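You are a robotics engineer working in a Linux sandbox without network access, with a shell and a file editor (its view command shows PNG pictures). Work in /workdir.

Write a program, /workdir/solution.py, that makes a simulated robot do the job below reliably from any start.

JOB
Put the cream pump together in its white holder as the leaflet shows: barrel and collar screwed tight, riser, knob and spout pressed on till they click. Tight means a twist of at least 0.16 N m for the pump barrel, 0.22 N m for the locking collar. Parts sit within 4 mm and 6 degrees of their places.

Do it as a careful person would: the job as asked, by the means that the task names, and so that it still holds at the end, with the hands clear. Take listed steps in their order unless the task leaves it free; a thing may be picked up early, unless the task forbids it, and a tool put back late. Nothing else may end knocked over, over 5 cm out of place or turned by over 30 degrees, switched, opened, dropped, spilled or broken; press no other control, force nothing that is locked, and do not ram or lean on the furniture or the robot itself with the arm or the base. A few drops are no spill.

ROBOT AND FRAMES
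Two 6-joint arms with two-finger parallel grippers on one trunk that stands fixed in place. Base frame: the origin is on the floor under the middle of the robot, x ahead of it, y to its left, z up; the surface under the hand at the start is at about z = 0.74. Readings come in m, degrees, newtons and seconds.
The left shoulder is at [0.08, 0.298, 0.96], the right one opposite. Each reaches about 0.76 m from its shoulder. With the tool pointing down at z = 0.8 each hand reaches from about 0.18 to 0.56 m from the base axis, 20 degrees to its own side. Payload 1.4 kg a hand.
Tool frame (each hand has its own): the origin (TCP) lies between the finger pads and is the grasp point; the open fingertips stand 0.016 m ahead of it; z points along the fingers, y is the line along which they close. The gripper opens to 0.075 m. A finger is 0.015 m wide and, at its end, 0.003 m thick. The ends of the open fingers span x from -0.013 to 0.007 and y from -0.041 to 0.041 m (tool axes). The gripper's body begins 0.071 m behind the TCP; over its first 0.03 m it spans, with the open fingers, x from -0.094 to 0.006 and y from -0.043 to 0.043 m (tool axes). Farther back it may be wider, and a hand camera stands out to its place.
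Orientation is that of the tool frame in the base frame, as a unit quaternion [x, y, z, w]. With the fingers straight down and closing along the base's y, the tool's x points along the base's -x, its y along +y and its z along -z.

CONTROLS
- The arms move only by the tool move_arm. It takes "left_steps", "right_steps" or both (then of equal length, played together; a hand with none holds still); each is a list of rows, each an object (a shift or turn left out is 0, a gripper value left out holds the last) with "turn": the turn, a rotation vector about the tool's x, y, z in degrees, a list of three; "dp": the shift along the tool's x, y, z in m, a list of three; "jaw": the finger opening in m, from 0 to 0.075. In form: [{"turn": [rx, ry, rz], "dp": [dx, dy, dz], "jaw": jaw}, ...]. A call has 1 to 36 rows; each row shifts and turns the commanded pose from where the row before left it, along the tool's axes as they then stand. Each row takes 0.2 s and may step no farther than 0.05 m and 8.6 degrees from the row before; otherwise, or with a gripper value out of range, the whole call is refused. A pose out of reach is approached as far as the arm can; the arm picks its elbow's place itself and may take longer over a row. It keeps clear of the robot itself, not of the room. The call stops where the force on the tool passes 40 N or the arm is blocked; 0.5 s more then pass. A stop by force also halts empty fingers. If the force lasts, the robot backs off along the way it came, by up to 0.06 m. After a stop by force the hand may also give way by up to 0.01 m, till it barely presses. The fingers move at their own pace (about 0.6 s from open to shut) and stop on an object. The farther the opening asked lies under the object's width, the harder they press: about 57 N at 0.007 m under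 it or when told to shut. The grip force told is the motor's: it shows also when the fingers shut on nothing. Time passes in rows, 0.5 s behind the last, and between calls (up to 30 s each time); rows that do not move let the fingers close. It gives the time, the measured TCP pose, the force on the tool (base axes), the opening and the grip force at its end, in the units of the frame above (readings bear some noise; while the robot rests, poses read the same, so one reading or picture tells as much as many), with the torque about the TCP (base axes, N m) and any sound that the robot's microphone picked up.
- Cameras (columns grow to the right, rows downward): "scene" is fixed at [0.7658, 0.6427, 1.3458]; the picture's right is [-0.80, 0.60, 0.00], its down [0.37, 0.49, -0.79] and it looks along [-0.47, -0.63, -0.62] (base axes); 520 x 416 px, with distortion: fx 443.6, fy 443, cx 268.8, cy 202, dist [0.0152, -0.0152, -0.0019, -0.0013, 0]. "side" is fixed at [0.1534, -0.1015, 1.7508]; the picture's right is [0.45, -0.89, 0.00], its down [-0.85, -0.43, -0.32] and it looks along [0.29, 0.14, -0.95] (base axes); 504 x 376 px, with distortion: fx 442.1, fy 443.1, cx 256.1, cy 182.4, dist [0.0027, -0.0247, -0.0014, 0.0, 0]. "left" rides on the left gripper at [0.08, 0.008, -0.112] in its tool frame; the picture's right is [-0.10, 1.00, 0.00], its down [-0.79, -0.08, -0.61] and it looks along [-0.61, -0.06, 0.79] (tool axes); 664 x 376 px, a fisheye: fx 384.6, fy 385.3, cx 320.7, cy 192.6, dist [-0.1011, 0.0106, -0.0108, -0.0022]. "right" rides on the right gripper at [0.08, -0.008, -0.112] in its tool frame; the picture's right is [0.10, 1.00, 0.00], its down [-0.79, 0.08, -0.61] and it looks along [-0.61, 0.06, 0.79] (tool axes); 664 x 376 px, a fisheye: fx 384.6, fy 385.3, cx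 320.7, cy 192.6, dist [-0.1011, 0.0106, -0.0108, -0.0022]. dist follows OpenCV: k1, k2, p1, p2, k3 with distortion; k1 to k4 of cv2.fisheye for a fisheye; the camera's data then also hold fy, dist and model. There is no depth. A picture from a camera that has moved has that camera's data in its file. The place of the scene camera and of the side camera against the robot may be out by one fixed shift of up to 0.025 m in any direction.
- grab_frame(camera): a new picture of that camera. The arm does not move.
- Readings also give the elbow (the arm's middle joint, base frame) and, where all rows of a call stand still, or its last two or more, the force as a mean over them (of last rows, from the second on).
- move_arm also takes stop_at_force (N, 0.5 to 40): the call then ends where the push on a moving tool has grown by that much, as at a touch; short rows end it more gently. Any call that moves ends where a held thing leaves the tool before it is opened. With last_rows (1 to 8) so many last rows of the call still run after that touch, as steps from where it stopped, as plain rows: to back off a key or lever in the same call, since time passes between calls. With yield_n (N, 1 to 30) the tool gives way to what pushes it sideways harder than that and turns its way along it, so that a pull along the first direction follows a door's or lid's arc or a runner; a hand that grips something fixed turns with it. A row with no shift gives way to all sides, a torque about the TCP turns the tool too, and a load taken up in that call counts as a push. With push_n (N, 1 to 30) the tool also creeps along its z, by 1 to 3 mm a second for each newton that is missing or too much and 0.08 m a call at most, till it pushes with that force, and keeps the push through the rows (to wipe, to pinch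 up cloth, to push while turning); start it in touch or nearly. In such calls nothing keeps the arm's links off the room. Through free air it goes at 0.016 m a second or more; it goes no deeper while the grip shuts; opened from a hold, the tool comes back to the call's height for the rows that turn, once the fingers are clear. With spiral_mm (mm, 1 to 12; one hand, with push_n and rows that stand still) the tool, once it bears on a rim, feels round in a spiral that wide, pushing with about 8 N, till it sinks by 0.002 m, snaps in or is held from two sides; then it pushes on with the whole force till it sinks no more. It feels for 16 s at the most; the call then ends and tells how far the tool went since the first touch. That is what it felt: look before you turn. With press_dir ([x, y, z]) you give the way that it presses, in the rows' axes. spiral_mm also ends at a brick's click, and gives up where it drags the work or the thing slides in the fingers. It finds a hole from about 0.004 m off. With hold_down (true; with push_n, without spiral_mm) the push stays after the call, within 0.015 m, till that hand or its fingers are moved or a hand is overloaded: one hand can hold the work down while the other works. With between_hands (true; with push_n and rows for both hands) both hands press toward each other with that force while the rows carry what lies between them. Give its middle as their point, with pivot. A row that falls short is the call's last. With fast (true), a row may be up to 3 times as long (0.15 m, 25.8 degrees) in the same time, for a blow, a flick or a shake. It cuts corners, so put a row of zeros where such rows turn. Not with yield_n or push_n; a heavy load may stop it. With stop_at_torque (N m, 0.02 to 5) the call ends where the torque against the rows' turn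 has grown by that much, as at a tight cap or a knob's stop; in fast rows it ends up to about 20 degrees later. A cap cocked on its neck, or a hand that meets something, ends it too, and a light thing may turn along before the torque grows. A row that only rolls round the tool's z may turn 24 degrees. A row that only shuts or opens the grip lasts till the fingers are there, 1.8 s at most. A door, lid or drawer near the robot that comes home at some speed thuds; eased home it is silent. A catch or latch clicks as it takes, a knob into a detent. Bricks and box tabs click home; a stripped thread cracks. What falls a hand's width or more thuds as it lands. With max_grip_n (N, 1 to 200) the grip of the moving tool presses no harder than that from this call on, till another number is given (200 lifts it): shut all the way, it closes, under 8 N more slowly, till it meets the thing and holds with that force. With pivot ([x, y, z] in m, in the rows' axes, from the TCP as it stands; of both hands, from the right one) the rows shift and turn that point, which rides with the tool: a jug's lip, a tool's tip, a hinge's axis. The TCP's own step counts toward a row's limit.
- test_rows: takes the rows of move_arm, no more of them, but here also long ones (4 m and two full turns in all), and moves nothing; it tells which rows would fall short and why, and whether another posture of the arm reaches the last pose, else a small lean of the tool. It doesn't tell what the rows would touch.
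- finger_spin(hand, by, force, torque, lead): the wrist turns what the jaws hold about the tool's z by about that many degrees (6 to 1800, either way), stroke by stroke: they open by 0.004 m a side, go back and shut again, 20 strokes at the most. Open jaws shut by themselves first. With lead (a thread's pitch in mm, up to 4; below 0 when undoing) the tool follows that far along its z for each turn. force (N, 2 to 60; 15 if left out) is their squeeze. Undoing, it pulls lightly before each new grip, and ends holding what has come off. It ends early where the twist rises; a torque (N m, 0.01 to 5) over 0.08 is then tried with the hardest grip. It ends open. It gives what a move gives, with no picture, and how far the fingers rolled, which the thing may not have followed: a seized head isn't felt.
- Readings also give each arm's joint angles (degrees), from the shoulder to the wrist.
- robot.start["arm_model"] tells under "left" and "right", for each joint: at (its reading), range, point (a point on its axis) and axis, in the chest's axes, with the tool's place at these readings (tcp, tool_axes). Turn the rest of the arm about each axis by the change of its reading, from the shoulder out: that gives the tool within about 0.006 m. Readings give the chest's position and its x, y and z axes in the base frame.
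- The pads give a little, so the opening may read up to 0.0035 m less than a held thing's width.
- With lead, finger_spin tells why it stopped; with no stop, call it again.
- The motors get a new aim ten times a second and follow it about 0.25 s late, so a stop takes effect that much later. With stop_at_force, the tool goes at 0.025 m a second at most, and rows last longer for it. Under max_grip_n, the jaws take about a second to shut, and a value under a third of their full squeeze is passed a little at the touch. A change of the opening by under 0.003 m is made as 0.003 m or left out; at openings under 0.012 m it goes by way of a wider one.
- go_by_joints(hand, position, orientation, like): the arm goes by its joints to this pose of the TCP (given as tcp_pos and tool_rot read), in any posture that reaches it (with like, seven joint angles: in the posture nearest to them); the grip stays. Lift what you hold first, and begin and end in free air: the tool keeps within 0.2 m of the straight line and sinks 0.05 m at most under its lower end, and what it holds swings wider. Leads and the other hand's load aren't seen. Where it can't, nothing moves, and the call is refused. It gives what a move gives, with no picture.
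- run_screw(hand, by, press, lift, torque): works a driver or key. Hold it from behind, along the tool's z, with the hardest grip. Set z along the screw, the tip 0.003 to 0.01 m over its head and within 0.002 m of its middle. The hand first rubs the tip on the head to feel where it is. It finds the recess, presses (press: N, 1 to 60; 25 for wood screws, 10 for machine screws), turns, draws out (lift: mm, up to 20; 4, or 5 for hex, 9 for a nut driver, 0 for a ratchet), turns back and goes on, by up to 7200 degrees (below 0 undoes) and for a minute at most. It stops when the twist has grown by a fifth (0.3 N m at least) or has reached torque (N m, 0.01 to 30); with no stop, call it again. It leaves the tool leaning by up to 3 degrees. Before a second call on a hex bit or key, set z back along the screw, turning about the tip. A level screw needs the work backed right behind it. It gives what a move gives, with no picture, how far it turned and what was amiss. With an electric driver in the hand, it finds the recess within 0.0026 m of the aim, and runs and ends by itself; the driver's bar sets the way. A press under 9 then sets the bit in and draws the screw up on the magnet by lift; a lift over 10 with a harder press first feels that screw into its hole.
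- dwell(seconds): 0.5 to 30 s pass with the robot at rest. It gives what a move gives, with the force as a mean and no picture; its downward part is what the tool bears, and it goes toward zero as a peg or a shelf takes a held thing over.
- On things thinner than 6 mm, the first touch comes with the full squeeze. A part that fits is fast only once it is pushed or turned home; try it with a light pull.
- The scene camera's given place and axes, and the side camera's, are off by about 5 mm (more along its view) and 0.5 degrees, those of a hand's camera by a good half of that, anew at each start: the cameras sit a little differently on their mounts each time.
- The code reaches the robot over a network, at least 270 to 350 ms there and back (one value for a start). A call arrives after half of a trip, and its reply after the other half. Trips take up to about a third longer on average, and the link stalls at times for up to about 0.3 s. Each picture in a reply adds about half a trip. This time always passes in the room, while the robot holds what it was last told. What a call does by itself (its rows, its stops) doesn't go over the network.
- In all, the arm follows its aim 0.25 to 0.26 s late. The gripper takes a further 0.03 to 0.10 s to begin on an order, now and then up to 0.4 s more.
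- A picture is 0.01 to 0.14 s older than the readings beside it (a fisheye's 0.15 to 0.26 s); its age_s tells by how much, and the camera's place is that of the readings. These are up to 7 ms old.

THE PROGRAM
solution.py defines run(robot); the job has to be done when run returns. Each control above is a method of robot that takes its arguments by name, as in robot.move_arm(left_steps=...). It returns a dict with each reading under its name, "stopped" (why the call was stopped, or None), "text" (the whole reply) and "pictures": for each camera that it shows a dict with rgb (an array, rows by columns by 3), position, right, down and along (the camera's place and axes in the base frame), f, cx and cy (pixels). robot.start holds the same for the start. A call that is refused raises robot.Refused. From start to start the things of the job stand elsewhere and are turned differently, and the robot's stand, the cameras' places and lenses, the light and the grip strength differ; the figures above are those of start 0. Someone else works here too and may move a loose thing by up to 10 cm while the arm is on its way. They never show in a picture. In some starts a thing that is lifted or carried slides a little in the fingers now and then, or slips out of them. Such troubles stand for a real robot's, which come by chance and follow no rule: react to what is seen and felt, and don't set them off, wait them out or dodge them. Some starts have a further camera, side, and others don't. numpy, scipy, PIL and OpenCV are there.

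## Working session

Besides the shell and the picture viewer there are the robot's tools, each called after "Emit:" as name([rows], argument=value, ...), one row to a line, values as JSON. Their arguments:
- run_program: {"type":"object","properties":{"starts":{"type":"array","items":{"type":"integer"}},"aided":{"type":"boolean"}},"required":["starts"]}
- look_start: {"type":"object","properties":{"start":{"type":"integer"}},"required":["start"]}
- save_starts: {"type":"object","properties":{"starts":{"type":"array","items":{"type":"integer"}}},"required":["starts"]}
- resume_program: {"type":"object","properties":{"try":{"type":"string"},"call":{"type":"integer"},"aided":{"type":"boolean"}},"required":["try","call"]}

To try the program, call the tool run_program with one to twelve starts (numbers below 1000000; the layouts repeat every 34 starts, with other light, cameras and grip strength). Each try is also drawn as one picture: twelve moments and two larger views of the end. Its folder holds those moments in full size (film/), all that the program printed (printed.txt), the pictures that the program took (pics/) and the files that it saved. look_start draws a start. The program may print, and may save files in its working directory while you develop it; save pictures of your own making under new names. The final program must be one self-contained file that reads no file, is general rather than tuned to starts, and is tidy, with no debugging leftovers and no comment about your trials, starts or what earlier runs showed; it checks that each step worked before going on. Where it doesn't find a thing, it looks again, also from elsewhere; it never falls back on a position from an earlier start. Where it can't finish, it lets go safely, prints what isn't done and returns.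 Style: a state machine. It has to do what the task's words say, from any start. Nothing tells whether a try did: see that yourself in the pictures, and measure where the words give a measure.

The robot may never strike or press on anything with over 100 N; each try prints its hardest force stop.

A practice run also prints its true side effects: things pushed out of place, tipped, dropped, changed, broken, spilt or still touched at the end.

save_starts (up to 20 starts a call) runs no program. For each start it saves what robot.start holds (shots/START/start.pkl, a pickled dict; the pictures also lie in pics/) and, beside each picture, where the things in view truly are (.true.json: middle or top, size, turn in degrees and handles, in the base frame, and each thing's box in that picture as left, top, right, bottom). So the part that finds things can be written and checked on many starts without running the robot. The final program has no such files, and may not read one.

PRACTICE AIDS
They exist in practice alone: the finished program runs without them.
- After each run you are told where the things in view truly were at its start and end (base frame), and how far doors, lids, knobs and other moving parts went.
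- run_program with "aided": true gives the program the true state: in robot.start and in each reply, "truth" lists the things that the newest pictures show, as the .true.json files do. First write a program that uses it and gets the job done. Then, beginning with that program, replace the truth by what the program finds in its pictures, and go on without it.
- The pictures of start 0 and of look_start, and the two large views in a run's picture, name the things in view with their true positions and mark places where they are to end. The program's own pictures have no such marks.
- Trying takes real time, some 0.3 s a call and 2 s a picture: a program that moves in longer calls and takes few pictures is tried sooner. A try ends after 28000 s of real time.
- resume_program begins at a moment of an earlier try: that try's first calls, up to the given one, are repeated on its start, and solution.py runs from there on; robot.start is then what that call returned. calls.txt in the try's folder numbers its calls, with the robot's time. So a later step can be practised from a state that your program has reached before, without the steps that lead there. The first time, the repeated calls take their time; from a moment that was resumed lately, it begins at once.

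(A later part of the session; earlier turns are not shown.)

Emit:
run_program(starts=[136,137,138,139,140,141,142,143,144,145,146,147])

```text
start 136: the program ran to its end; ended at 1398 s after 840 calls; force stops 0; side effects: none; picture: runs/052_start136/film.png
truly, at the start (base frame, m): valve body middle [0.329, 0.316, 0.767], turned -8.0 degrees; valve ball middle [0.53, 0.302, 0.755], turned 159.0 degrees; valve ball middle [0.406, 0.387, 0.747], turned 130.0 degrees; return spring middle [0.296, 0.065, 0.767], turned -22.0 degrees; pump plunger middle [0.62, 0.127, 0.777], turned 12.0 degrees; cover plate middle [0.347, -0.291, 0.754], turned 133.0 degrees; pump barrel middle [0.465, 0.327, 0.798], turned -75.0 degrees; riser tube middle [0.452, -0.24, 0.808], turned -81.0 degrees; locking collar middle [0.6, 0.008, 0.75], turned -3.0 degrees; pump knob middle [0.596, -0.149, 0.752], turned 122.0 degrees; pump spout middle [0.465, -0.313, 0.779], turned -81.0 degrees; green plug middle [0.3, 0.558, 0.747], turned -90.0 degrees; red plug middle [0.384, 0.558, 0.747], turned -90.0 degrees; blue plug middle [0.342, 0.628, 0.747], turned -90.0 degrees; drying board middle [0.403, -0.248, 0.76], turned -81.0 degrees; yellow plug middle [0.426, 0.628, 0.747], turned -90.0 degrees
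truly, at the end (base frame, m): valve body middle [0.489, 0.002, 0.768], turned -90.0 degrees; return spring middle [0.489, 0.029, 0.805], turned 58.0 degrees; pump plunger middle [0.489, 0.031, 0.87], turned 3.0 degrees; cover plate middle [0.489, 0.0, 0.851], turned -92.0 degrees; pump barrel middle [0.489, 0.031, 0.819], turned -131.0 degrees; riser tube middle [0.489, -0.033, 0.835], turned -53.0 degrees; locking collar middle [0.489, 0.031, 0.867], turned 17.0 degrees; pump knob middle [0.489, 0.031, 0.91], turned 150.0 degrees; pump spout middle [0.464, -0.033, 0.897], turned -90.0 degrees; green plug middle [0.3, 0.558, 0.747], turned -90.0 degrees; red plug middle [0.384, 0.558, 0.747], turned -90.0 degrees; blue plug middle [0.342, 0.628, 0.747], turned -90.0 degrees; yellow plug middle [0.426, 0.628, 0.747], turned -90.0 degrees; drying board middle [0.403, -0.248, 0.76], turned -81.0 degrees; yellow price ticket middle [0.45, -0.729, 0.77], turned -90.0 degrees; drying board middle [0.448, 0.245, 0.752], turned -90.0 degrees
74 The body is in place.
102 The first ball is in place.
133 The second ball is in place.
283 The barrel is in place.
339 The riser is in place.
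387 The spring is in place.
430 The plunger is in place.
513 The cover is in place.
677 The collar is in place.
682 Setback: the knob is not where it was.
778 The knob is in place.
838 The spout is in place.
840 The pump is together.

start 137: the program ran to its end; ended at 1317 s after 796 calls; force stops 0; side effects: none; picture: runs/052_start137/film.png
truly, at the start (base frame, m): valve body middle [0.315, 0.19, 0.766], turned -165.0 degrees; valve ball middle [0.352, 0.359, 0.755], turned -92.0 degrees; valve ball middle [0.297, 0.274, 0.747], turned -29.0 degrees; return spring middle [0.452, 0.234, 0.775], turned 152.0 degrees; pump plunger middle [0.657, 0.212, 0.777], turned 141.0 degrees; cover plate middle [0.358, -0.433, 0.751], turned -155.0 degrees; pump barrel middle [0.347, -0.005, 0.76], turned -97.0 degrees; riser tube middle [0.476, -0.263, 0.808], turned -87.0 degrees; locking collar middle [0.389, -0.105, 0.75], turned 9.0 degrees; pump knob middle [0.437, -0.177, 0.76], turned -9.0 degrees; pump spout middle [0.48, -0.338, 0.779], turned -87.0 degrees; drying board middle [0.441, 0.262, 0.752], turned -88.0 degrees; drying board middle [0.426, -0.266, 0.76], turned -87.0 degrees; yellow price ticket middle [0.45, -0.729, 0.77], turned -90.0 degrees; green price ticket middle [0.45, -0.792, 0.77], turned -90.0 degrees; lane divider middle [0.548, -0.729, 0.769], turned -90.0 degrees
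truly, at the end (base frame, m): valve body middle [0.489, 0.002, 0.768], turned -90.0 degrees; return spring middle [0.488, 0.031, 0.805], turned 79.0 degrees; pump plunger middle [0.489, 0.031, 0.87], turned 120.0 degrees; cover plate middle [0.489, 0.0, 0.851], turned -92.0 degrees; pump barrel middle [0.489, 0.031, 0.819], turned 178.0 degrees; riser tube middle [0.489, -0.033, 0.835], turned -55.0 degrees; locking collar middle [0.489, 0.031, 0.867], turned 33.0 degrees; pump knob middle [0.489, 0.031, 0.91], turned 58.0 degrees; pump spout middle [0.464, -0.034, 0.897], turned -89.0 degrees; green plug middle [0.3, 0.558, 0.747], turned -90.0 degrees; red plug middle [0.384, 0.558, 0.747], turned -90.0 degrees; blue plug middle [0.342, 0.628, 0.747], turned -90.0 degrees; yellow plug middle [0.426, 0.628, 0.747], turned -90.0 degrees; drying board middle [0.441, 0.262, 0.752], turned -88.0 degrees; drying board middle [0.426, -0.266, 0.76], turned -87.0 degrees; yellow price ticket middle [0.45, -0.729, 0.77], turned -90.0 degrees
74 The body is in place.
103 The first ball is in place.
136 The second ball is in place.
303 The barrel is in place.
359 The riser is in place.
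399 The spring is in place.
446 The plunger is in place.
499 The cover is in place.
666 The collar is in place.
734 The knob is in place.
794 The spout is in place.
796 The pump is together.

start 138: the program ran to its end; ended at 1482 s after 863 calls; force stops 0; side effects: none; picture: runs/052_start138/film.png
truly, at the start (base frame, m): valve body middle [0.208, 0.12, 0.76], turned 82.0 degrees; valve ball middle [0.43, 0.278, 0.755], turned -12.0 degrees; valve ball middle [0.389, 0.223, 0.755], turned 179.0 degrees; return spring middle [0.275, -0.072, 0.767], turned 178.0 degrees; pump plunger middle [0.413, 0.052, 0.777], turned 55.0 degrees; cover plate middle [0.227, -0.223, 0.754], turned 83.0 degrees; pump barrel middle [0.253, 0.017, 0.76], turned 174.0 degrees; riser tube middle [0.342, -0.287, 0.808], turned -100.0 degrees; locking collar middle [0.57, -0.338, 0.75], turned 48.0 degrees; pump knob middle [0.463, -0.346, 0.752], turned 136.0 degrees; pump spout middle [0.329, -0.361, 0.779], turned -100.0 degrees; drying board middle [0.367, 0.232, 0.752], turned -100.0 degrees; drying board middle [0.292, -0.278, 0.76], turned -100.0 degrees; yellow price ticket middle [0.35, -0.779, 0.77], turned -90.0 degrees; leaflet middle [0.633, -0.014, 0.873], turned -80.0 degrees; lane divider middle [0.448, -0.779, 0.769], turned -90.0 degrees
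truly, at the end (base frame, m): valve body middle [0.388, -0.049, 0.768], turned -91.0 degrees; return spring middle [0.39, -0.021, 0.805], turned 114.0 degrees; pump plunger middle [0.389, -0.02, 0.87], turned 113.0 degrees; cover plate middle [0.387, -0.051, 0.851], turned -91.0 degrees; pump barrel middle [0.388, -0.02, 0.819], turned 115.0 degrees; riser tube middle [0.388, -0.084, 0.835], turned -83.0 degrees; locking collar middle [0.388, -0.02, 0.867], turned 79.0 degrees; pump knob middle [0.389, -0.02, 0.91], turned -156.0 degrees; pump spout middle [0.363, -0.084, 0.897], turned -90.0 degrees; green plug middle [0.2, 0.508, 0.747], turned -90.0 degrees; red plug middle [0.284, 0.508, 0.747], turned -90.0 degrees; blue plug middle [0.242, 0.578, 0.747], turned -90.0 degrees; yellow plug middle [0.326, 0.578, 0.747], turned -90.0 degrees; drying board middle [0.292, -0.278, 0.76], turned -100.0 degrees; drying board middle [0.367, 0.232, 0.752], turned -100.0 degrees; yellow price ticket middle [0.35, -0.779, 0.77], turned -90.0 degrees
48 Setback: the body is not where it was.
123 The body is in place.
155 The first ball is in place.
191 The second ball is in place.
358 The barrel is in place.
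412 The riser is in place.
460 The spring is in place.
502 The plunger is in place.
572 The cover is in place.
767 The collar is in place.
823 The knob is in place.
861 The spout is in place.
863 The pump is together.

start 139: the program ran to its end; ended at 1600 s after 947 calls; force stops 0; side effects: none; picture: runs/052_start139/film.png
truly, at the start (base frame, m): valve body middle [0.698, 0.368, 0.76], turned 70.0 degrees; valve ball middle [0.507, 0.213, 0.755], turned 92.0 degrees; valve ball middle [0.451, 0.115, 0.764], turned 22.0 degrees; return spring middle [0.602, 0.351, 0.767], turned -8.0 degrees; pump plunger middle [0.296, 0.294, 0.777], turned -149.0 degrees; cover plate middle [0.469, -0.379, 0.746], turned 24.0 degrees; pump barrel middle [0.548, 0.136, 0.76], turned -115.0 degrees; riser tube middle [0.438, -0.18, 0.808], turned -89.0 degrees; locking collar middle [0.355, 0.105, 0.75], turned 91.0 degrees; pump knob middle [0.567, -0.027, 0.752], turned 143.0 degrees; pump spout middle [0.439, -0.255, 0.779], turned -89.0 degrees; drying board middle [0.448, 0.295, 0.752], turned -90.0 degrees; drying board middle [0.388, -0.18, 0.76], turned -89.0 degrees; red plug middle [0.384, 0.608, 0.747], turned -90.0 degrees; green plug middle [0.3, 0.608, 0.747], turned -90.0 degrees
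truly, at the end (base frame, m): valve body middle [0.489, 0.052, 0.768], turned -90.0 degrees; return spring middle [0.488, 0.08, 0.805], turned -44.0 degrees; pump plunger middle [0.489, 0.081, 0.87], turned -100.0 degrees; cover plate middle [0.488, 0.051, 0.851], turned -91.0 degrees; pump barrel middle [0.488, 0.081, 0.819], turned 90.0 degrees; riser tube middle [0.489, 0.017, 0.835], turned -45.0 degrees; locking collar middle [0.488, 0.081, 0.867], turned 153.0 degrees; pump knob middle [0.489, 0.081, 0.91], turned 117.0 degrees; pump spout middle [0.464, 0.016, 0.897], turned -89.0 degrees; green plug middle [0.3, 0.608, 0.747], turned -90.0 degrees; red plug middle [0.384, 0.608, 0.747], turned -90.0 degrees; blue plug middle [0.342, 0.678, 0.747], turned -90.0 degrees; yellow price ticket middle [0.45, -0.679, 0.77], turned -90.0 degrees; yellow plug middle [0.426, 0.678, 0.747], turned -90.0 degrees; drying board middle [0.448, 0.295, 0.752], turned -90.0 degrees; green price ticket middle [0.45, -0.742, 0.77], turned -90.0 degrees
46 Setback: no room to grip the second ball.
171 The body is in place.
199 The first ball is in place.
237 The second ball is in place.
412 The barrel is in place.
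478 The riser is in place.
524 The spring is in place.
566 The plunger is in place.
652 The cover is in place.
814 The collar is in place.
902 The knob is in place.
945 The spout is in place.
947 The pump is together.

start 140: the program ran to its end; ended at 1473 s after 886 calls; force stops 0; side effects: none; picture: runs/052_start140/film.png
truly, at the start (base frame, m): valve body middle [0.459, 0.206, 0.765], turned -61.0 degrees; valve ball middle [0.35, 0.054, 0.747], turned 155.0 degrees; valve ball middle [0.518, 0.042, 0.747], turned -41.0 degrees; return spring middle [0.506, -0.085, 0.767], turned 45.0 degrees; pump plunger middle [0.47, -0.006, 0.777], turned -44.0 degrees; cover plate middle [0.242, -0.267, 0.754], turned -33.0 degrees; pump barrel middle [0.48, 0.106, 0.763], turned 30.0 degrees; riser tube middle [0.398, -0.3, 0.808], turned -90.0 degrees; locking collar middle [0.499, -0.194, 0.75], turned 63.0 degrees; pump knob middle [0.207, -0.376, 0.752], turned 44.0 degrees; pump spout middle [0.399, -0.375, 0.779], turned -90.0 degrees; red plug middle [0.284, 0.508, 0.747], turned -90.0 degrees; green plug middle [0.2, 0.508, 0.747], turned -90.0 degrees; blue plug middle [0.242, 0.578, 0.747], turned -90.0 degrees; yellow plug middle [0.326, 0.578, 0.747], turned -90.0 degrees; drying board middle [0.348, -0.3, 0.76], turned -90.0 degrees
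truly, at the end (base frame, m): valve body middle [0.389, -0.049, 0.768], turned -90.0 degrees; return spring middle [0.389, -0.02, 0.805], turned 56.0 degrees; pump plunger middle [0.389, -0.02, 0.87], turned -59.0 degrees; cover plate middle [0.389, -0.051, 0.851], turned -92.0 degrees; pump barrel middle [0.389, -0.02, 0.819], turned -83.0 degrees; riser tube middle [0.389, -0.084, 0.835], turned -40.0 degrees; locking collar middle [0.389, -0.02, 0.867], turned 117.0 degrees; pump knob middle [0.389, -0.02, 0.91], turned -132.0 degrees; pump spout middle [0.364, -0.084, 0.897], turned -90.0 degrees; green plug middle [0.2, 0.508, 0.747], turned -90.0 degrees; red plug middle [0.284, 0.508, 0.747], turned -90.0 degrees; blue plug middle [0.242, 0.578, 0.747], turned -90.0 degrees; yellow plug middle [0.326, 0.578, 0.747], turned -90.0 degrees; drying board middle [0.348, -0.3, 0.76], turned -90.0 degrees; yellow price ticket middle [0.35, -0.779, 0.77], turned -90.0 degrees; drying board middle [0.334, 0.188, 0.752], turned -84.0 degrees
55 Setback: the body slipped out of the fingers.
124 The body is in place.
156 The first ball is in place.
182 The second ball is in place.
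356 The barrel is in place.
405 The riser is in place.
446 The spring is in place.
498 The plunger is in place.
569 The cover is in place.
726 The collar is in place.
818 The knob is in place.
883 The spout is in place.
886 The pump is together.

start 141: the program ran to its end; ended at 1373 s after 811 calls; force stops 0; side effects: none; picture: runs/052_start141/film.png
truly, at the start (base frame, m): valve body middle [0.23, 0.147, 0.766], turned -135.0 degrees; valve ball middle [0.49, 0.073, 0.747], turned 9.0 degrees; valve ball middle [0.344, 0.016, 0.747], turned -100.0 degrees; return spring middle [0.3, -0.175, 0.767], turned 44.0 degrees; pump plunger middle [0.2, 0.249, 0.777], turned 128.0 degrees; cover plate middle [0.514, -0.097, 0.746], turned 103.0 degrees; pump barrel middle [0.268, -0.052, 0.76], turned 58.0 degrees; riser tube middle [0.371, -0.382, 0.808], turned -87.0 degrees; locking collar middle [0.23, -0.191, 0.75], turned -155.0 degrees; pump knob middle [0.248, -0.437, 0.76], turned 142.0 degrees; pump spout middle [0.376, -0.457, 0.779], turned -87.0 degrees; drying board middle [0.348, 0.145, 0.752], turned -90.0 degrees; drying board middle [0.321, -0.384, 0.76], turned -87.0 degrees; leaflet middle [0.687, -0.165, 0.873], turned -93.0 degrees
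truly, at the end (base frame, m): valve body middle [0.388, -0.099, 0.768], turned -90.0 degrees; valve ball middle [0.388, -0.133, 0.763], turned 47.0 degrees; valve ball middle [0.389, -0.07, 0.769], turned -139.0 degrees; return spring middle [0.39, -0.069, 0.805], turned 8.0 degrees; pump plunger middle [0.389, -0.069, 0.87], turned -55.0 degrees; cover plate middle [0.388, -0.099, 0.851], turned -91.0 degrees; pump barrel middle [0.388, -0.07, 0.819], turned 150.0 degrees; riser tube middle [0.388, -0.134, 0.835], turned -35.0 degrees; locking collar middle [0.388, -0.07, 0.867], turned -171.0 degrees; pump knob middle [0.389, -0.069, 0.91], turned -71.0 degrees; pump spout middle [0.364, -0.133, 0.897], turned -91.0 degrees; red plug middle [0.284, 0.458, 0.747], turned -90.0 degrees; green plug middle [0.2, 0.458, 0.747], turned -90.0 degrees; blue plug middle [0.242, 0.528, 0.747], turned -90.0 degrees; yellow plug middle [0.326, 0.528, 0.747], turned -90.0 degrees; drying board middle [0.321, -0.384, 0.76], turned -87.0 degrees
81 The body is in place.
112 The first ball is in place.
144 The second ball is in place.
181 Setback: the left hand met something.
319 The barrel is in place.
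371 The riser is in place.
408 The spring is in place.
453 The plunger is in place.
531 The cover is in place.
715 The collar is in place.
764 The knob is in place.
809 The spout is in place.
811 The pump is together.

start 142: the program ran to its end; ended at 1511 s after 898 calls; force stops 0; side effects: none; picture: runs/052_start142/film.png
truly, at the start (base frame, m): valve body middle [0.373, 0.248, 0.768], turned 99.0 degrees; valve ball middle [0.517, -0.005, 0.747], turned 58.0 degrees; valve ball middle [0.453, 0.293, 0.747], turned 63.0 degrees; return spring middle [0.58, -0.1, 0.767], turned -95.0 degrees; pump plunger middle [0.549, 0.261, 0.777], turned 115.0 degrees; cover plate middle [0.55, -0.387, 0.746], turned 108.0 degrees; pump barrel middle [0.214, 0.044, 0.761], turned 17.0 degrees; riser tube middle [0.424, -0.325, 0.808], turned -97.0 degrees; locking collar middle [0.353, -0.323, 0.758], turned 39.0 degrees; pump knob middle [0.363, -0.49, 0.752], turned 65.0 degrees; pump spout middle [0.416, -0.4, 0.779], turned -97.0 degrees; drying board middle [0.398, 0.145, 0.752], turned -90.0 degrees; drying board middle [0.374, -0.319, 0.76], turned -97.0 degrees; red plug middle [0.334, 0.458, 0.747], turned -90.0 degrees; green plug middle [0.25, 0.458, 0.747], turned -90.0 degrees
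truly, at the end (base frame, m): valve body middle [0.438, -0.099, 0.768], turned -90.0 degrees; valve ball middle [0.439, -0.069, 0.769], turned 29.0 degrees; pump plunger middle [0.439, -0.069, 0.87], turned 67.0 degrees; cover plate middle [0.438, -0.1, 0.851], turned -91.0 degrees; pump barrel middle [0.438, -0.07, 0.819], turned -62.0 degrees; riser tube middle [0.438, -0.134, 0.835], turned -71.0 degrees; locking collar middle [0.438, -0.07, 0.867], turned -9.0 degrees; pump knob middle [0.439, -0.069, 0.91], turned 177.0 degrees; pump spout middle [0.414, -0.133, 0.897], turned -91.0 degrees; green plug middle [0.25, 0.458, 0.747], turned -90.0 degrees; blue plug middle [0.292, 0.528, 0.747], turned -90.0 degrees; red plug middle [0.334, 0.458, 0.747], turned -90.0 degrees; yellow plug middle [0.376, 0.528, 0.747], turned -90.0 degrees; drying board middle [0.374, -0.319, 0.76], turned -97.0 degrees
115 The body is in place.
142 The first ball is in place.
176 The second ball is in place.
367 The barrel is in place.
417 The riser is in place.
423 Setback: the spring is not where it was.
505 The spring is in place.
548 The plunger is in place.
619 The cover is in place.
775 The collar is in place.
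828 The knob is in place.
896 The spout is in place.
898 The pump is together.

start 143: the program ran to its end; ended at 1424 s after 872 calls; force stops 0; side effects: none; picture: runs/052_start143/film.png
truly, at the start (base frame, m): valve body middle [0.298, 0.166, 0.76], turned 93.0 degrees; valve ball middle [0.411, 0.109, 0.755], turned -117.0 degrees; valve ball middle [0.393, 0.19, 0.755], turned 60.0 degrees; return spring middle [0.32, 0.056, 0.752], turned -91.0 degrees; pump plunger middle [0.391, 0.314, 0.777], turned 126.0 degrees; cover plate middle [0.42, -0.252, 0.754], turned -46.0 degrees; pump barrel middle [0.347, -0.099, 0.76], turned 24.0 degrees; riser tube middle [0.534, -0.341, 0.808], turned -102.0 degrees; locking collar middle [0.607, -0.124, 0.75], turned 81.0 degrees; pump knob middle [0.524, -0.274, 0.76], turned -89.0 degrees; pump spout middle [0.519, -0.415, 0.779], turned -102.0 degrees; drying board middle [0.455, 0.146, 0.752], turned -91.0 degrees; drying board middle [0.485, -0.331, 0.76], turned -102.0 degrees; green plug middle [0.3, 0.458, 0.747], turned -90.0 degrees; red plug middle [0.384, 0.458, 0.747], turned -90.0 degrees
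truly, at the end (base frame, m): valve body middle [0.489, -0.099, 0.768], turned -90.0 degrees; valve ball middle [0.489, -0.133, 0.763], turned 66.0 degrees; valve ball middle [0.489, -0.069, 0.769], turned -14.0 degrees; return spring middle [0.49, -0.069, 0.805], turned 150.0 degrees; pump plunger middle [0.489, -0.069, 0.87], turned 123.0 degrees; cover plate middle [0.488, -0.1, 0.851], turned -92.0 degrees; pump barrel middle [0.489, -0.07, 0.819], turned -179.0 degrees; riser tube middle [0.489, -0.134, 0.835], turned -82.0 degrees; locking collar middle [0.489, -0.07, 0.867], turned 48.0 degrees; pump knob middle [0.489, -0.069, 0.91], turned -46.0 degrees; pump spout middle [0.464, -0.133, 0.897], turned -90.0 degrees; green plug middle [0.3, 0.458, 0.747], turned -90.0 degrees; blue plug middle [0.342, 0.528, 0.747], turned -90.0 degrees; red plug middle [0.384, 0.458, 0.747], turned -90.0 degrees; yellow plug middle [0.426, 0.528, 0.747], turned -90.0 degrees; drying board middle [0.485, -0.331, 0.76], turned -102.0 degrees
83 The body is in place.
122 The first ball is in place.
145 The second ball is in place.
300 The barrel is in place.
352 The riser is in place.
400 The spring is in place.
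442 The plunger is in place.
510 The cover is in place.
730 The collar is in place.
785 The knob is in place.
870 The spout is in place.
872 The pump is together.

start 144: the program ran to its end; ended at 1917 s after 974 calls; force stops 0; side effects: none; picture: runs/052_start144/film.png
truly, at the start (base frame, m): valve body middle [0.517, 0.389, 0.76], turned 36.0 degrees; valve ball middle [0.214, 0.234, 0.747], turned 22.0 degrees; valve ball middle [0.399, -0.014, 0.755], turned -93.0 degrees; return spring middle [0.285, -0.02, 0.767], turned 162.0 degrees; pump plunger middle [0.219, 0.286, 0.75], turned -105.0 degrees; cover plate middle [0.327, -0.206, 0.751], turned -147.0 degrees; pump barrel middle [0.501, 0.101, 0.764], turned -73.0 degrees; riser tube middle [0.443, -0.319, 0.808], turned -84.0 degrees; locking collar middle [0.484, -0.255, 0.758], turned 147.0 degrees; pump knob middle [0.35, -0.296, 0.76], turned 28.0 degrees; pump spout middle [0.451, -0.393, 0.779], turned -84.0 degrees; drying board middle [0.372, 0.182, 0.752], turned -95.0 degrees; drying board middle [0.393, -0.324, 0.76], turned -84.0 degrees; leaflet middle [0.674, -0.025, 0.873], turned -87.0 degrees; red plug middle [0.284, 0.508, 0.747], turned -90.0 degrees; green plug middle [0.2, 0.508, 0.747], turned -90.0 degrees
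truly, at the end (base frame, m): valve body middle [0.388, -0.049, 0.768], turned -91.0 degrees; pump plunger middle [0.389, -0.02, 0.87], turned 104.0 degrees; cover plate middle [0.388, -0.051, 0.851], turned -93.0 degrees; pump barrel middle [0.388, -0.02, 0.819], turned -168.0 degrees; riser tube middle [0.388, -0.084, 0.835], turned -59.0 degrees; locking collar middle [0.388, -0.02, 0.867], turned 164.0 degrees; pump knob middle [0.389, -0.02, 0.91], turned 141.0 degrees; pump spout middle [0.472, -0.328, 0.757], turned -122.0 degrees; green plug middle [0.2, 0.508, 0.747], turned -90.0 degrees; red plug middle [0.284, 0.508, 0.747], turned -90.0 degrees; blue plug middle [0.242, 0.578, 0.747], turned -90.0 degrees; yellow plug middle [0.326, 0.578, 0.747], turned -90.0 degrees; drying board middle [0.393, -0.324, 0.76], turned -84.0 degrees; yellow price ticket middle [0.35, -0.779, 0.77], turned -90.0 degrees; drying board middle [0.372, 0.182, 0.752], turned -95.0 degrees; lane divider middle [0.448, -0.779, 0.769], turned -90.0 degrees
71 Setback: the body is not where it was.
149 The body is in place.
174 The first ball is in place.
203 The second ball is in place.
213 Setback: the barrel slipped out of the fingers.
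290 Setback: the left hand met something.
426 The barrel is in place.
473 The riser is in place.
519 The spring is in place.
593 The plunger is in place.
641 The cover is in place.
796 The collar is in place.
850 The knob is in place.
861 Setback: the spout slipped out of the fingers.
899 Setback: no way to bring the spout.
936 Setback: no way to bring the spout.
974 Setback: no way to bring the spout.
974 Not done: spout

start 145: the program ran to its end; ended at 2076 s after 1184 calls; force stops 0; side effects: none; picture: runs/052_start145/film.png
truly, at the start (base frame, m): valve body middle [0.301, 0.231, 0.768], turned -55.0 degrees; valve ball middle [0.435, -0.055, 0.755], turned 130.0 degrees; valve ball middle [0.556, 0.242, 0.747], turned 117.0 degrees; return spring middle [0.353, 0.019, 0.767], turned 96.0 degrees; pump plunger middle [0.35, -0.119, 0.777], turned 116.0 degrees; cover plate middle [0.55, -0.443, 0.751], turned 6.0 degrees; pump barrel middle [0.555, -0.039, 0.76], turned -179.0 degrees; riser tube middle [0.472, -0.322, 0.808], turned -100.0 degrees; locking collar middle [0.285, -0.117, 0.75], turned -2.0 degrees; pump knob middle [0.258, -0.365, 0.752], turned 87.0 degrees; pump spout middle [0.46, -0.396, 0.779], turned -100.0 degrees; drying board middle [0.423, -0.313, 0.76], turned -100.0 degrees; drying board middle [0.396, 0.196, 0.752], turned -79.0 degrees; leaflet middle [0.749, -0.056, 0.873], turned -96.0 degrees
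truly, at the end (base frame, m): valve body middle [0.438, -0.098, 0.768], turned -90.0 degrees; valve ball middle [0.438, -0.134, 0.763], turned 91.0 degrees; valve ball middle [0.438, -0.07, 0.769], turned 91.0 degrees; return spring middle [0.438, -0.071, 0.805], turned -7.0 degrees; pump plunger middle [0.439, -0.069, 0.87], turned 64.0 degrees; cover plate middle [0.437, -0.1, 0.851], turned -91.0 degrees; pump barrel middle [0.438, -0.07, 0.819], turned -51.0 degrees; riser tube middle [0.438, -0.133, 0.835], turned -76.0 degrees; locking collar middle [0.438, -0.07, 0.867], turned -43.0 degrees; pump knob middle [0.439, -0.069, 0.91], turned 49.0 degrees; pump spout middle [0.414, -0.133, 0.897], turned -90.0 degrees; green plug middle [0.25, 0.458, 0.747], turned -90.0 degrees; blue plug middle [0.292, 0.528, 0.747], turned -90.0 degrees; red plug middle [0.334, 0.458, 0.747], turned -90.0 degrees; yellow plug middle [0.376, 0.528, 0.747], turned -90.0 degrees; drying board middle [0.423, -0.312, 0.76], turned -100.0 degrees
99 The body is in place.
128 The first ball is in place.
165 The second ball is in place.
190 Setback: no room to turn the barrel.
201 Setback: the barrel is not on its seat.
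556 The barrel is in place.
608 The riser is in place.
648 The spring is in place.
710 The plunger is in place.
749 Setback: the cover slipped out of the fingers.
792 Setback: the cover is not where it was.
912 The cover is in place.
1073 The collar is in place.
1134 The knob is in place.
1182 The spout is in place.
1184 The pump is together.

start 146: the program ran to its end; ended at 1275 s after 749 calls; force stops 0; side effects: none; picture: runs/052_start146/film.png
truly, at the start (base frame, m): valve body middle [0.305, -0.037, 0.764], turned -106.0 degrees; valve ball middle [0.224, 0.274, 0.755], turned -48.0 degrees; valve ball middle [0.372, 0.19, 0.755], turned 119.0 degrees; return spring middle [0.528, 0.353, 0.767], turned -76.0 degrees; pump plunger middle [0.207, 0.022, 0.777], turned -5.0 degrees; cover plate middle [0.6, -0.343, 0.746], turned -178.0 degrees; pump barrel middle [0.499, 0.116, 0.76], turned 72.0 degrees; riser tube middle [0.386, -0.237, 0.808], turned -86.0 degrees; locking collar middle [0.247, -0.401, 0.75], turned -154.0 degrees; pump knob middle [0.232, -0.318, 0.757], turned 19.0 degrees; pump spout middle [0.391, -0.312, 0.779], turned -86.0 degrees; drying board middle [0.336, -0.24, 0.76], turned -86.0 degrees; drying board middle [0.307, 0.277, 0.752], turned -87.0 degrees; leaflet middle [0.697, -0.02, 0.873], turned -84.0 degrees
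truly, at the end (base frame, m): valve body middle [0.388, 0.001, 0.768], turned -90.0 degrees; valve ball middle [0.388, -0.034, 0.763], turned -104.0 degrees; return spring middle [0.388, 0.032, 0.805], turned -121.0 degrees; pump plunger middle [0.389, 0.031, 0.87], turned -50.0 degrees; cover plate middle [0.388, 0.0, 0.851], turned -93.0 degrees; pump barrel middle [0.388, 0.03, 0.819], turned 107.0 degrees; riser tube middle [0.388, -0.034, 0.835], turned -75.0 degrees; locking collar middle [0.388, 0.03, 0.867], turned -17.0 degrees; pump knob middle [0.389, 0.031, 0.91], turned -55.0 degrees; pump spout middle [0.364, -0.034, 0.897], turned -88.0 degrees; green plug middle [0.2, 0.558, 0.747], turned -90.0 degrees; blue plug middle [0.242, 0.628, 0.747], turned -90.0 degrees; drying board middle [0.307, 0.277, 0.752], turned -87.0 degrees; yellow price ticket middle [0.35, -0.729, 0.77], turned -90.0 degrees; drying board middle [0.336, -0.24, 0.76], turned -86.0 degrees; lane divider middle [0.448, -0.729, 0.769], turned -90.0 degrees
73 The body is in place.
106 The first ball is in place.
132 The second ball is in place.
291 The barrel is in place.
343 The riser is in place.
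385 The spring is in place.
428 The plunger is in place.
475 The cover is in place.
648 The collar is in place.
705 The knob is in place.
747 The spout is in place.
749 The pump is together.

start 147: the program ran to its end; ended at 1599 s after 933 calls; force stops 0; side effects: none; picture: runs/052_start147/film.png
truly, at the start (base frame, m): valve body middle [0.228, -0.122, 0.76], turned -129.0 degrees; valve ball middle [0.395, -0.069, 0.755], turned 106.0 degrees; valve ball middle [0.4, 0.186, 0.755], turned 28.0 degrees; return spring middle [0.215, 0.177, 0.767], turned 159.0 degrees; pump plunger middle [0.286, -0.062, 0.75], turned 35.0 degrees; cover plate middle [0.235, -0.418, 0.754], turned -163.0 degrees; pump barrel middle [0.22, 0.026, 0.76], turned -43.0 degrees; riser tube middle [0.393, -0.358, 0.808], turned -91.0 degrees; locking collar middle [0.522, -0.205, 0.75], turned 134.0 degrees; pump knob middle [0.608, -0.385, 0.752], turned -156.0 degrees; pump spout middle [0.392, -0.433, 0.779], turned -91.0 degrees; drying board middle [0.343, -0.356, 0.76], turned -91.0 degrees; drying board middle [0.419, 0.164, 0.752], turned -76.0 degrees; leaflet middle [0.673, -0.1, 0.873], turned -89.0 degrees
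truly, at the end (base frame, m): valve body middle [0.389, -0.098, 0.768], turned -90.0 degrees; return spring middle [0.389, -0.068, 0.805], turned -36.0 degrees; pump plunger middle [0.389, -0.069, 0.87], turned 0.0 degrees; cover plate middle [0.389, -0.1, 0.851], turned -92.0 degrees; pump barrel middle [0.389, -0.069, 0.819], turned -111.0 degrees; riser tube middle [0.389, -0.133, 0.835], turned -63.0 degrees; locking collar middle [0.389, -0.069, 0.867], turned 139.0 degrees; pump knob middle [0.389, -0.069, 0.91], turned -120.0 degrees; pump spout middle [0.364, -0.133, 0.897], turned -91.0 degrees; red plug middle [0.284, 0.458, 0.747], turned -90.0 degrees; green plug middle [0.2, 0.458, 0.747], turned -90.0 degrees; blue plug middle [0.242, 0.528, 0.747], turned -90.0 degrees; drying board middle [0.343, -0.356, 0.76], turned -91.0 degrees; yellow price ticket middle [0.35, -0.829, 0.77], turned -90.0 degrees; drying board middle [0.42, 0.164, 0.752], turned -77.0 degrees
95 The body is in place.
128 The first ball is in place.
156 The second ball is in place.
314 The barrel is in place.
360 The riser is in place.
443 The spring is in place.
545 The plunger is in place.
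656 The cover is in place.
808 The collar is in place.
866 The knob is in place.
930 The spout is in place.
933 The pump is together.
```

```bash
cd /workdir; awk '$1>=850' runs/052_start144/notes.txt | grep -E "spout" | cut -c1-170 | head -20; echo; awk '$1>=144 && $1<=184' runs/052_start141/notes.txt | cut -c1-170 | tail -16; echo; awk '$1>=250 && $1<=292' runs/052_start144/notes.txt | grep -v "      [a-z]" | cut -c1-170 | tail -16; echo; awk '$1>=165 && $1<=400' runs/052_start145/notes.txt | grep -v "    look" | grep -v -E "      (holder|left|right|leaf|body|first|second|riser|spring|plunger|cover|collar|knob|spout)" | cut -c1-170
```

```text
850 == plan spout t=1581 cpu=188 mem=296
850   plan spout [ 453. -395.  779.] t1 y-85 | right cost 1.2 at [ 0.  0. 17.] tilt 19>20 seat
850 == fetch spout t=1581 cpu=188 mem=296
853     look r spout 0.60/54 spout [ 453. -394.  779.] t0 y-85
855     look r spout 0.56/77 spout [ 453. -394.  779.] t1 y-85
857     look r spout 0.54/81 spout [ 453. -394.  779.] t1 y-85
860     look r spout 0.51/76 [ 130.7 -101.3  -24.     5.2    0.1   19.3]
860 == insert spout t=1594 cpu=189 mem=296
861 PRINT Setback: the spout slipped out of the fingers.
861 == recover spout t=1597 cpu=189 mem=296
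861 == survey spout t=1597 cpu=189 mem=296
899      spout [ 476. -329.  759.] t94 y-134
899 == plan spout t=1694 cpu=200 mem=316
899 PRINT Setback: no way to bring the spout.
899 == recover spout t=1694 cpu=209 mem=316
899 == survey spout t=1694 cpu=209 mem=316
936      spout [ 476. -329.  758.] t94 y-127
936 == plan spout t=1804 cpu=216 mem=321
936 PRINT Setback: no way to bring the spout.
936 == recover spout t=1804 cpu=225 mem=321

153   < grip strain [-0.4 -1.   0.1] F [-3.  3.  1.] gap 40.5 off [-0.1 -0.  -0.3  0.  -0.3  1. ]
155     look l barrel 0.70/87 [-90.4 -91.3  52.4  60.3   0.5  40.5]
155 == insert barrel t=313 cpu=70 mem=284
157     look l barrel 0.73/86 [-90.2 -91.2  52.6  60.5   0.5  40.4]
158     look l body 0.77/33 barrel 0.73/86 [  0.6   3.  149.8 -34.5  -6.5  43.9]
159   < watch right True
160     look r body 0.60/64 barrel 0.63/43 [  1.7   3.4 149.9 -35.8  -7.5  43.5]
164     look l body 0.76/35 barrel 0.72/86 [ -0.4  -0.2 149.8 -29.   -0.8  36.5]
165     look r body 0.57/57 barrel 0.65/38 [ -0.4  -0.2 149.8 -29.1  -0.9  36.3]
168   < align None [-0.1 -0.  -0.  -0.3 -0.4 18.5] strain [ 0.  -0.2  0.1] F [ 1. -1. -2.] gap 40.5
168   < offer None [-0.1 -0.  -0.  -0.3 -0.4 18.5] strain [ 0.  -0.2  0.1] F [ 1. -1. -2.] gap 40.5
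171   < lower True [-0.3 -0.1 -0.   1.4 -1.7  9. ] strain [1.6 0.7 2.6] F [-3.  2.  6.] gap 40.5
171 == fasten barrel t=338 cpu=72 mem=284
181 PRINT Setback: the left hand met something.
181 == recover barrel t=359 cpu=73 mem=284
181 == check barrel t=359 cpu=73 mem=284

265     look l body 0.44/18 barrel 0.68/82 [ -0.4   2.8 121.  -34.2  -3.9  42.6]
266   < watch right True
267     look r body 0.59/43 barrel 0.62/83 [ -3.3   6.4 121.  -34.7  -7.2  43. ]
271     look l body 0.54/28 barrel 0.69/83 [  2.3  -3.1 120.8 -28.8   2.   37.8]
272     look r body 0.61/40 barrel 0.67/83 [  2.3  -2.4 121.1 -29.5   1.7  37.3]
276     look l body 0.51/29 barrel 0.68/83 [  0.2  -0.6 120.7 -28.6  -0.4  38.2]
277     look r body 0.61/40 barrel 0.66/84 [  0.1  -0.4 120.8 -28.   -0.3  38.1]
281     look l body 0.55/27 barrel 0.68/83 [ -0.    0.3 120.9 -29.6  -0.7  37.9]
282     look r body 0.61/40 barrel 0.65/83 [ -0.1   0.4 120.9 -29.3  -0.7  37.9]
283   < align None [-0.2  0.  -0.  -0.1  0.2 18.7] strain [-0.1  0.1  0.2] F [ 3. -2. -5.] gap 40.3
283   < offer None [-0.2  0.  -0.  -0.1  0.2 18.7] strain [-0.1  0.1  0.2] F [ 3. -2. -5.] gap 40.3
286   < lower True [-0.5  0.3  0.  -1.4 -0.6  8.8] strain [-0.6 -0.8  2.8] F [-1.  2.  5.] gap 40.3
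286 == fasten barrel t=654 cpu=128 mem=296
290 PRINT Setback: the left hand met something.
290 == recover barrel t=665 cpu=128 mem=296
290 == check barrel t=665 cpu=128 mem=296

165   < measure True [0. 0. 0. 0. 0. 0.] strain [-0.6 -0.8  0.5] F [-1.  0.  2.] gap 75.1
165 == advance second ball t=333 cpu=74 mem=277
165 PRINT The second ball is in place.
165 == plan barrel t=333 cpu=74 mem=277
165   plan barrel [555. -40. 762.] t91 y-88 | right cost 5.5 at [ 0.  0. 70.] tilt 41>50 seat
165 == fetch barrel t=333 cpu=80 mem=278
173   < grip strain [ 1.7 -0.1  0.4] F [-1. -0.  1.] gap 40.5 off [-0.4 -0.  -0.1 -0.  -0.7  2. ]
175 == insert barrel t=355 cpu=81 mem=278
179   < watch left True
187   < align None [ 0.1 -0.2  0.  -0.1  0.2 18.2] strain [0.1 0.  0. ] F [-6.  0. -1.] gap 40.5
187   < offer None [ 0.1 -0.2  0.  -0.1  0.2 18.2] strain [0.1 0.  0. ] F [-6.  0. -1.] gap 40.5
189   < lower True [-0.5 -0.2 -0.   1.1 -1.4  9.4] strain [-1.2  0.4  2.4] F [-3. -1.  3.] gap 40.5
189 == fasten barrel t=381 cpu=84 mem=278
190 PRINT Setback: no room to turn the barrel.
190 == recover barrel t=386 cpu=84 mem=278
190 == check barrel t=386 cpu=84 mem=278
195   < watch right True
197   < watch right True
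200   < watch right True
201   < measure False [0. 0. 0. 0. 0. 0.] strain [-0.7 -0.3 -0. ] F [-1.  0.  2.] gap 74.5
201 PRINT Setback: the barrel is not on its seat.
201 == recover barrel t=418 cpu=89 mem=278
201 == survey barrel t=418 cpu=89 mem=278
239      barrel [420.  -0. 761.] t90 y170
239 == plan barrel t=521 cpu=104 mem=297
239   plan barrel [420.  -0. 761.] t90 y-102 | right cost 5.4 at [ 0.  0. 70.] tilt 50>40 seat
239 == fetch barrel t=521 cpu=110 mem=312
248   < grip strain [-0.1  0.1  0.4] F [0. 1. 3.] gap 40.1 off [-0.2  0.   0.1  0.  -1.4 -0.8]
250 == insert barrel t=556 cpu=111 mem=312
254   < watch left True
269   < align None [-0.1 -0.1 -0.  -0.3  0.1 19. ] strain [ 0.2 -0.1  0.3] F [-3.  1. -2.] gap 40.1
269   < offer None [-0.1 -0.1 -0.  -0.3  0.1 19. ] strain [ 0.2 -0.1  0.3] F [-3.  1. -2.] gap 40.1
272   < lower True [-0.2  0.2  0.  -0.2 -0.3  9.7] strain [-0.2  0.1  2.7] F [1. 0. 3.] gap 40.1
272 == fasten barrel t=588 cpu=115 mem=312
```

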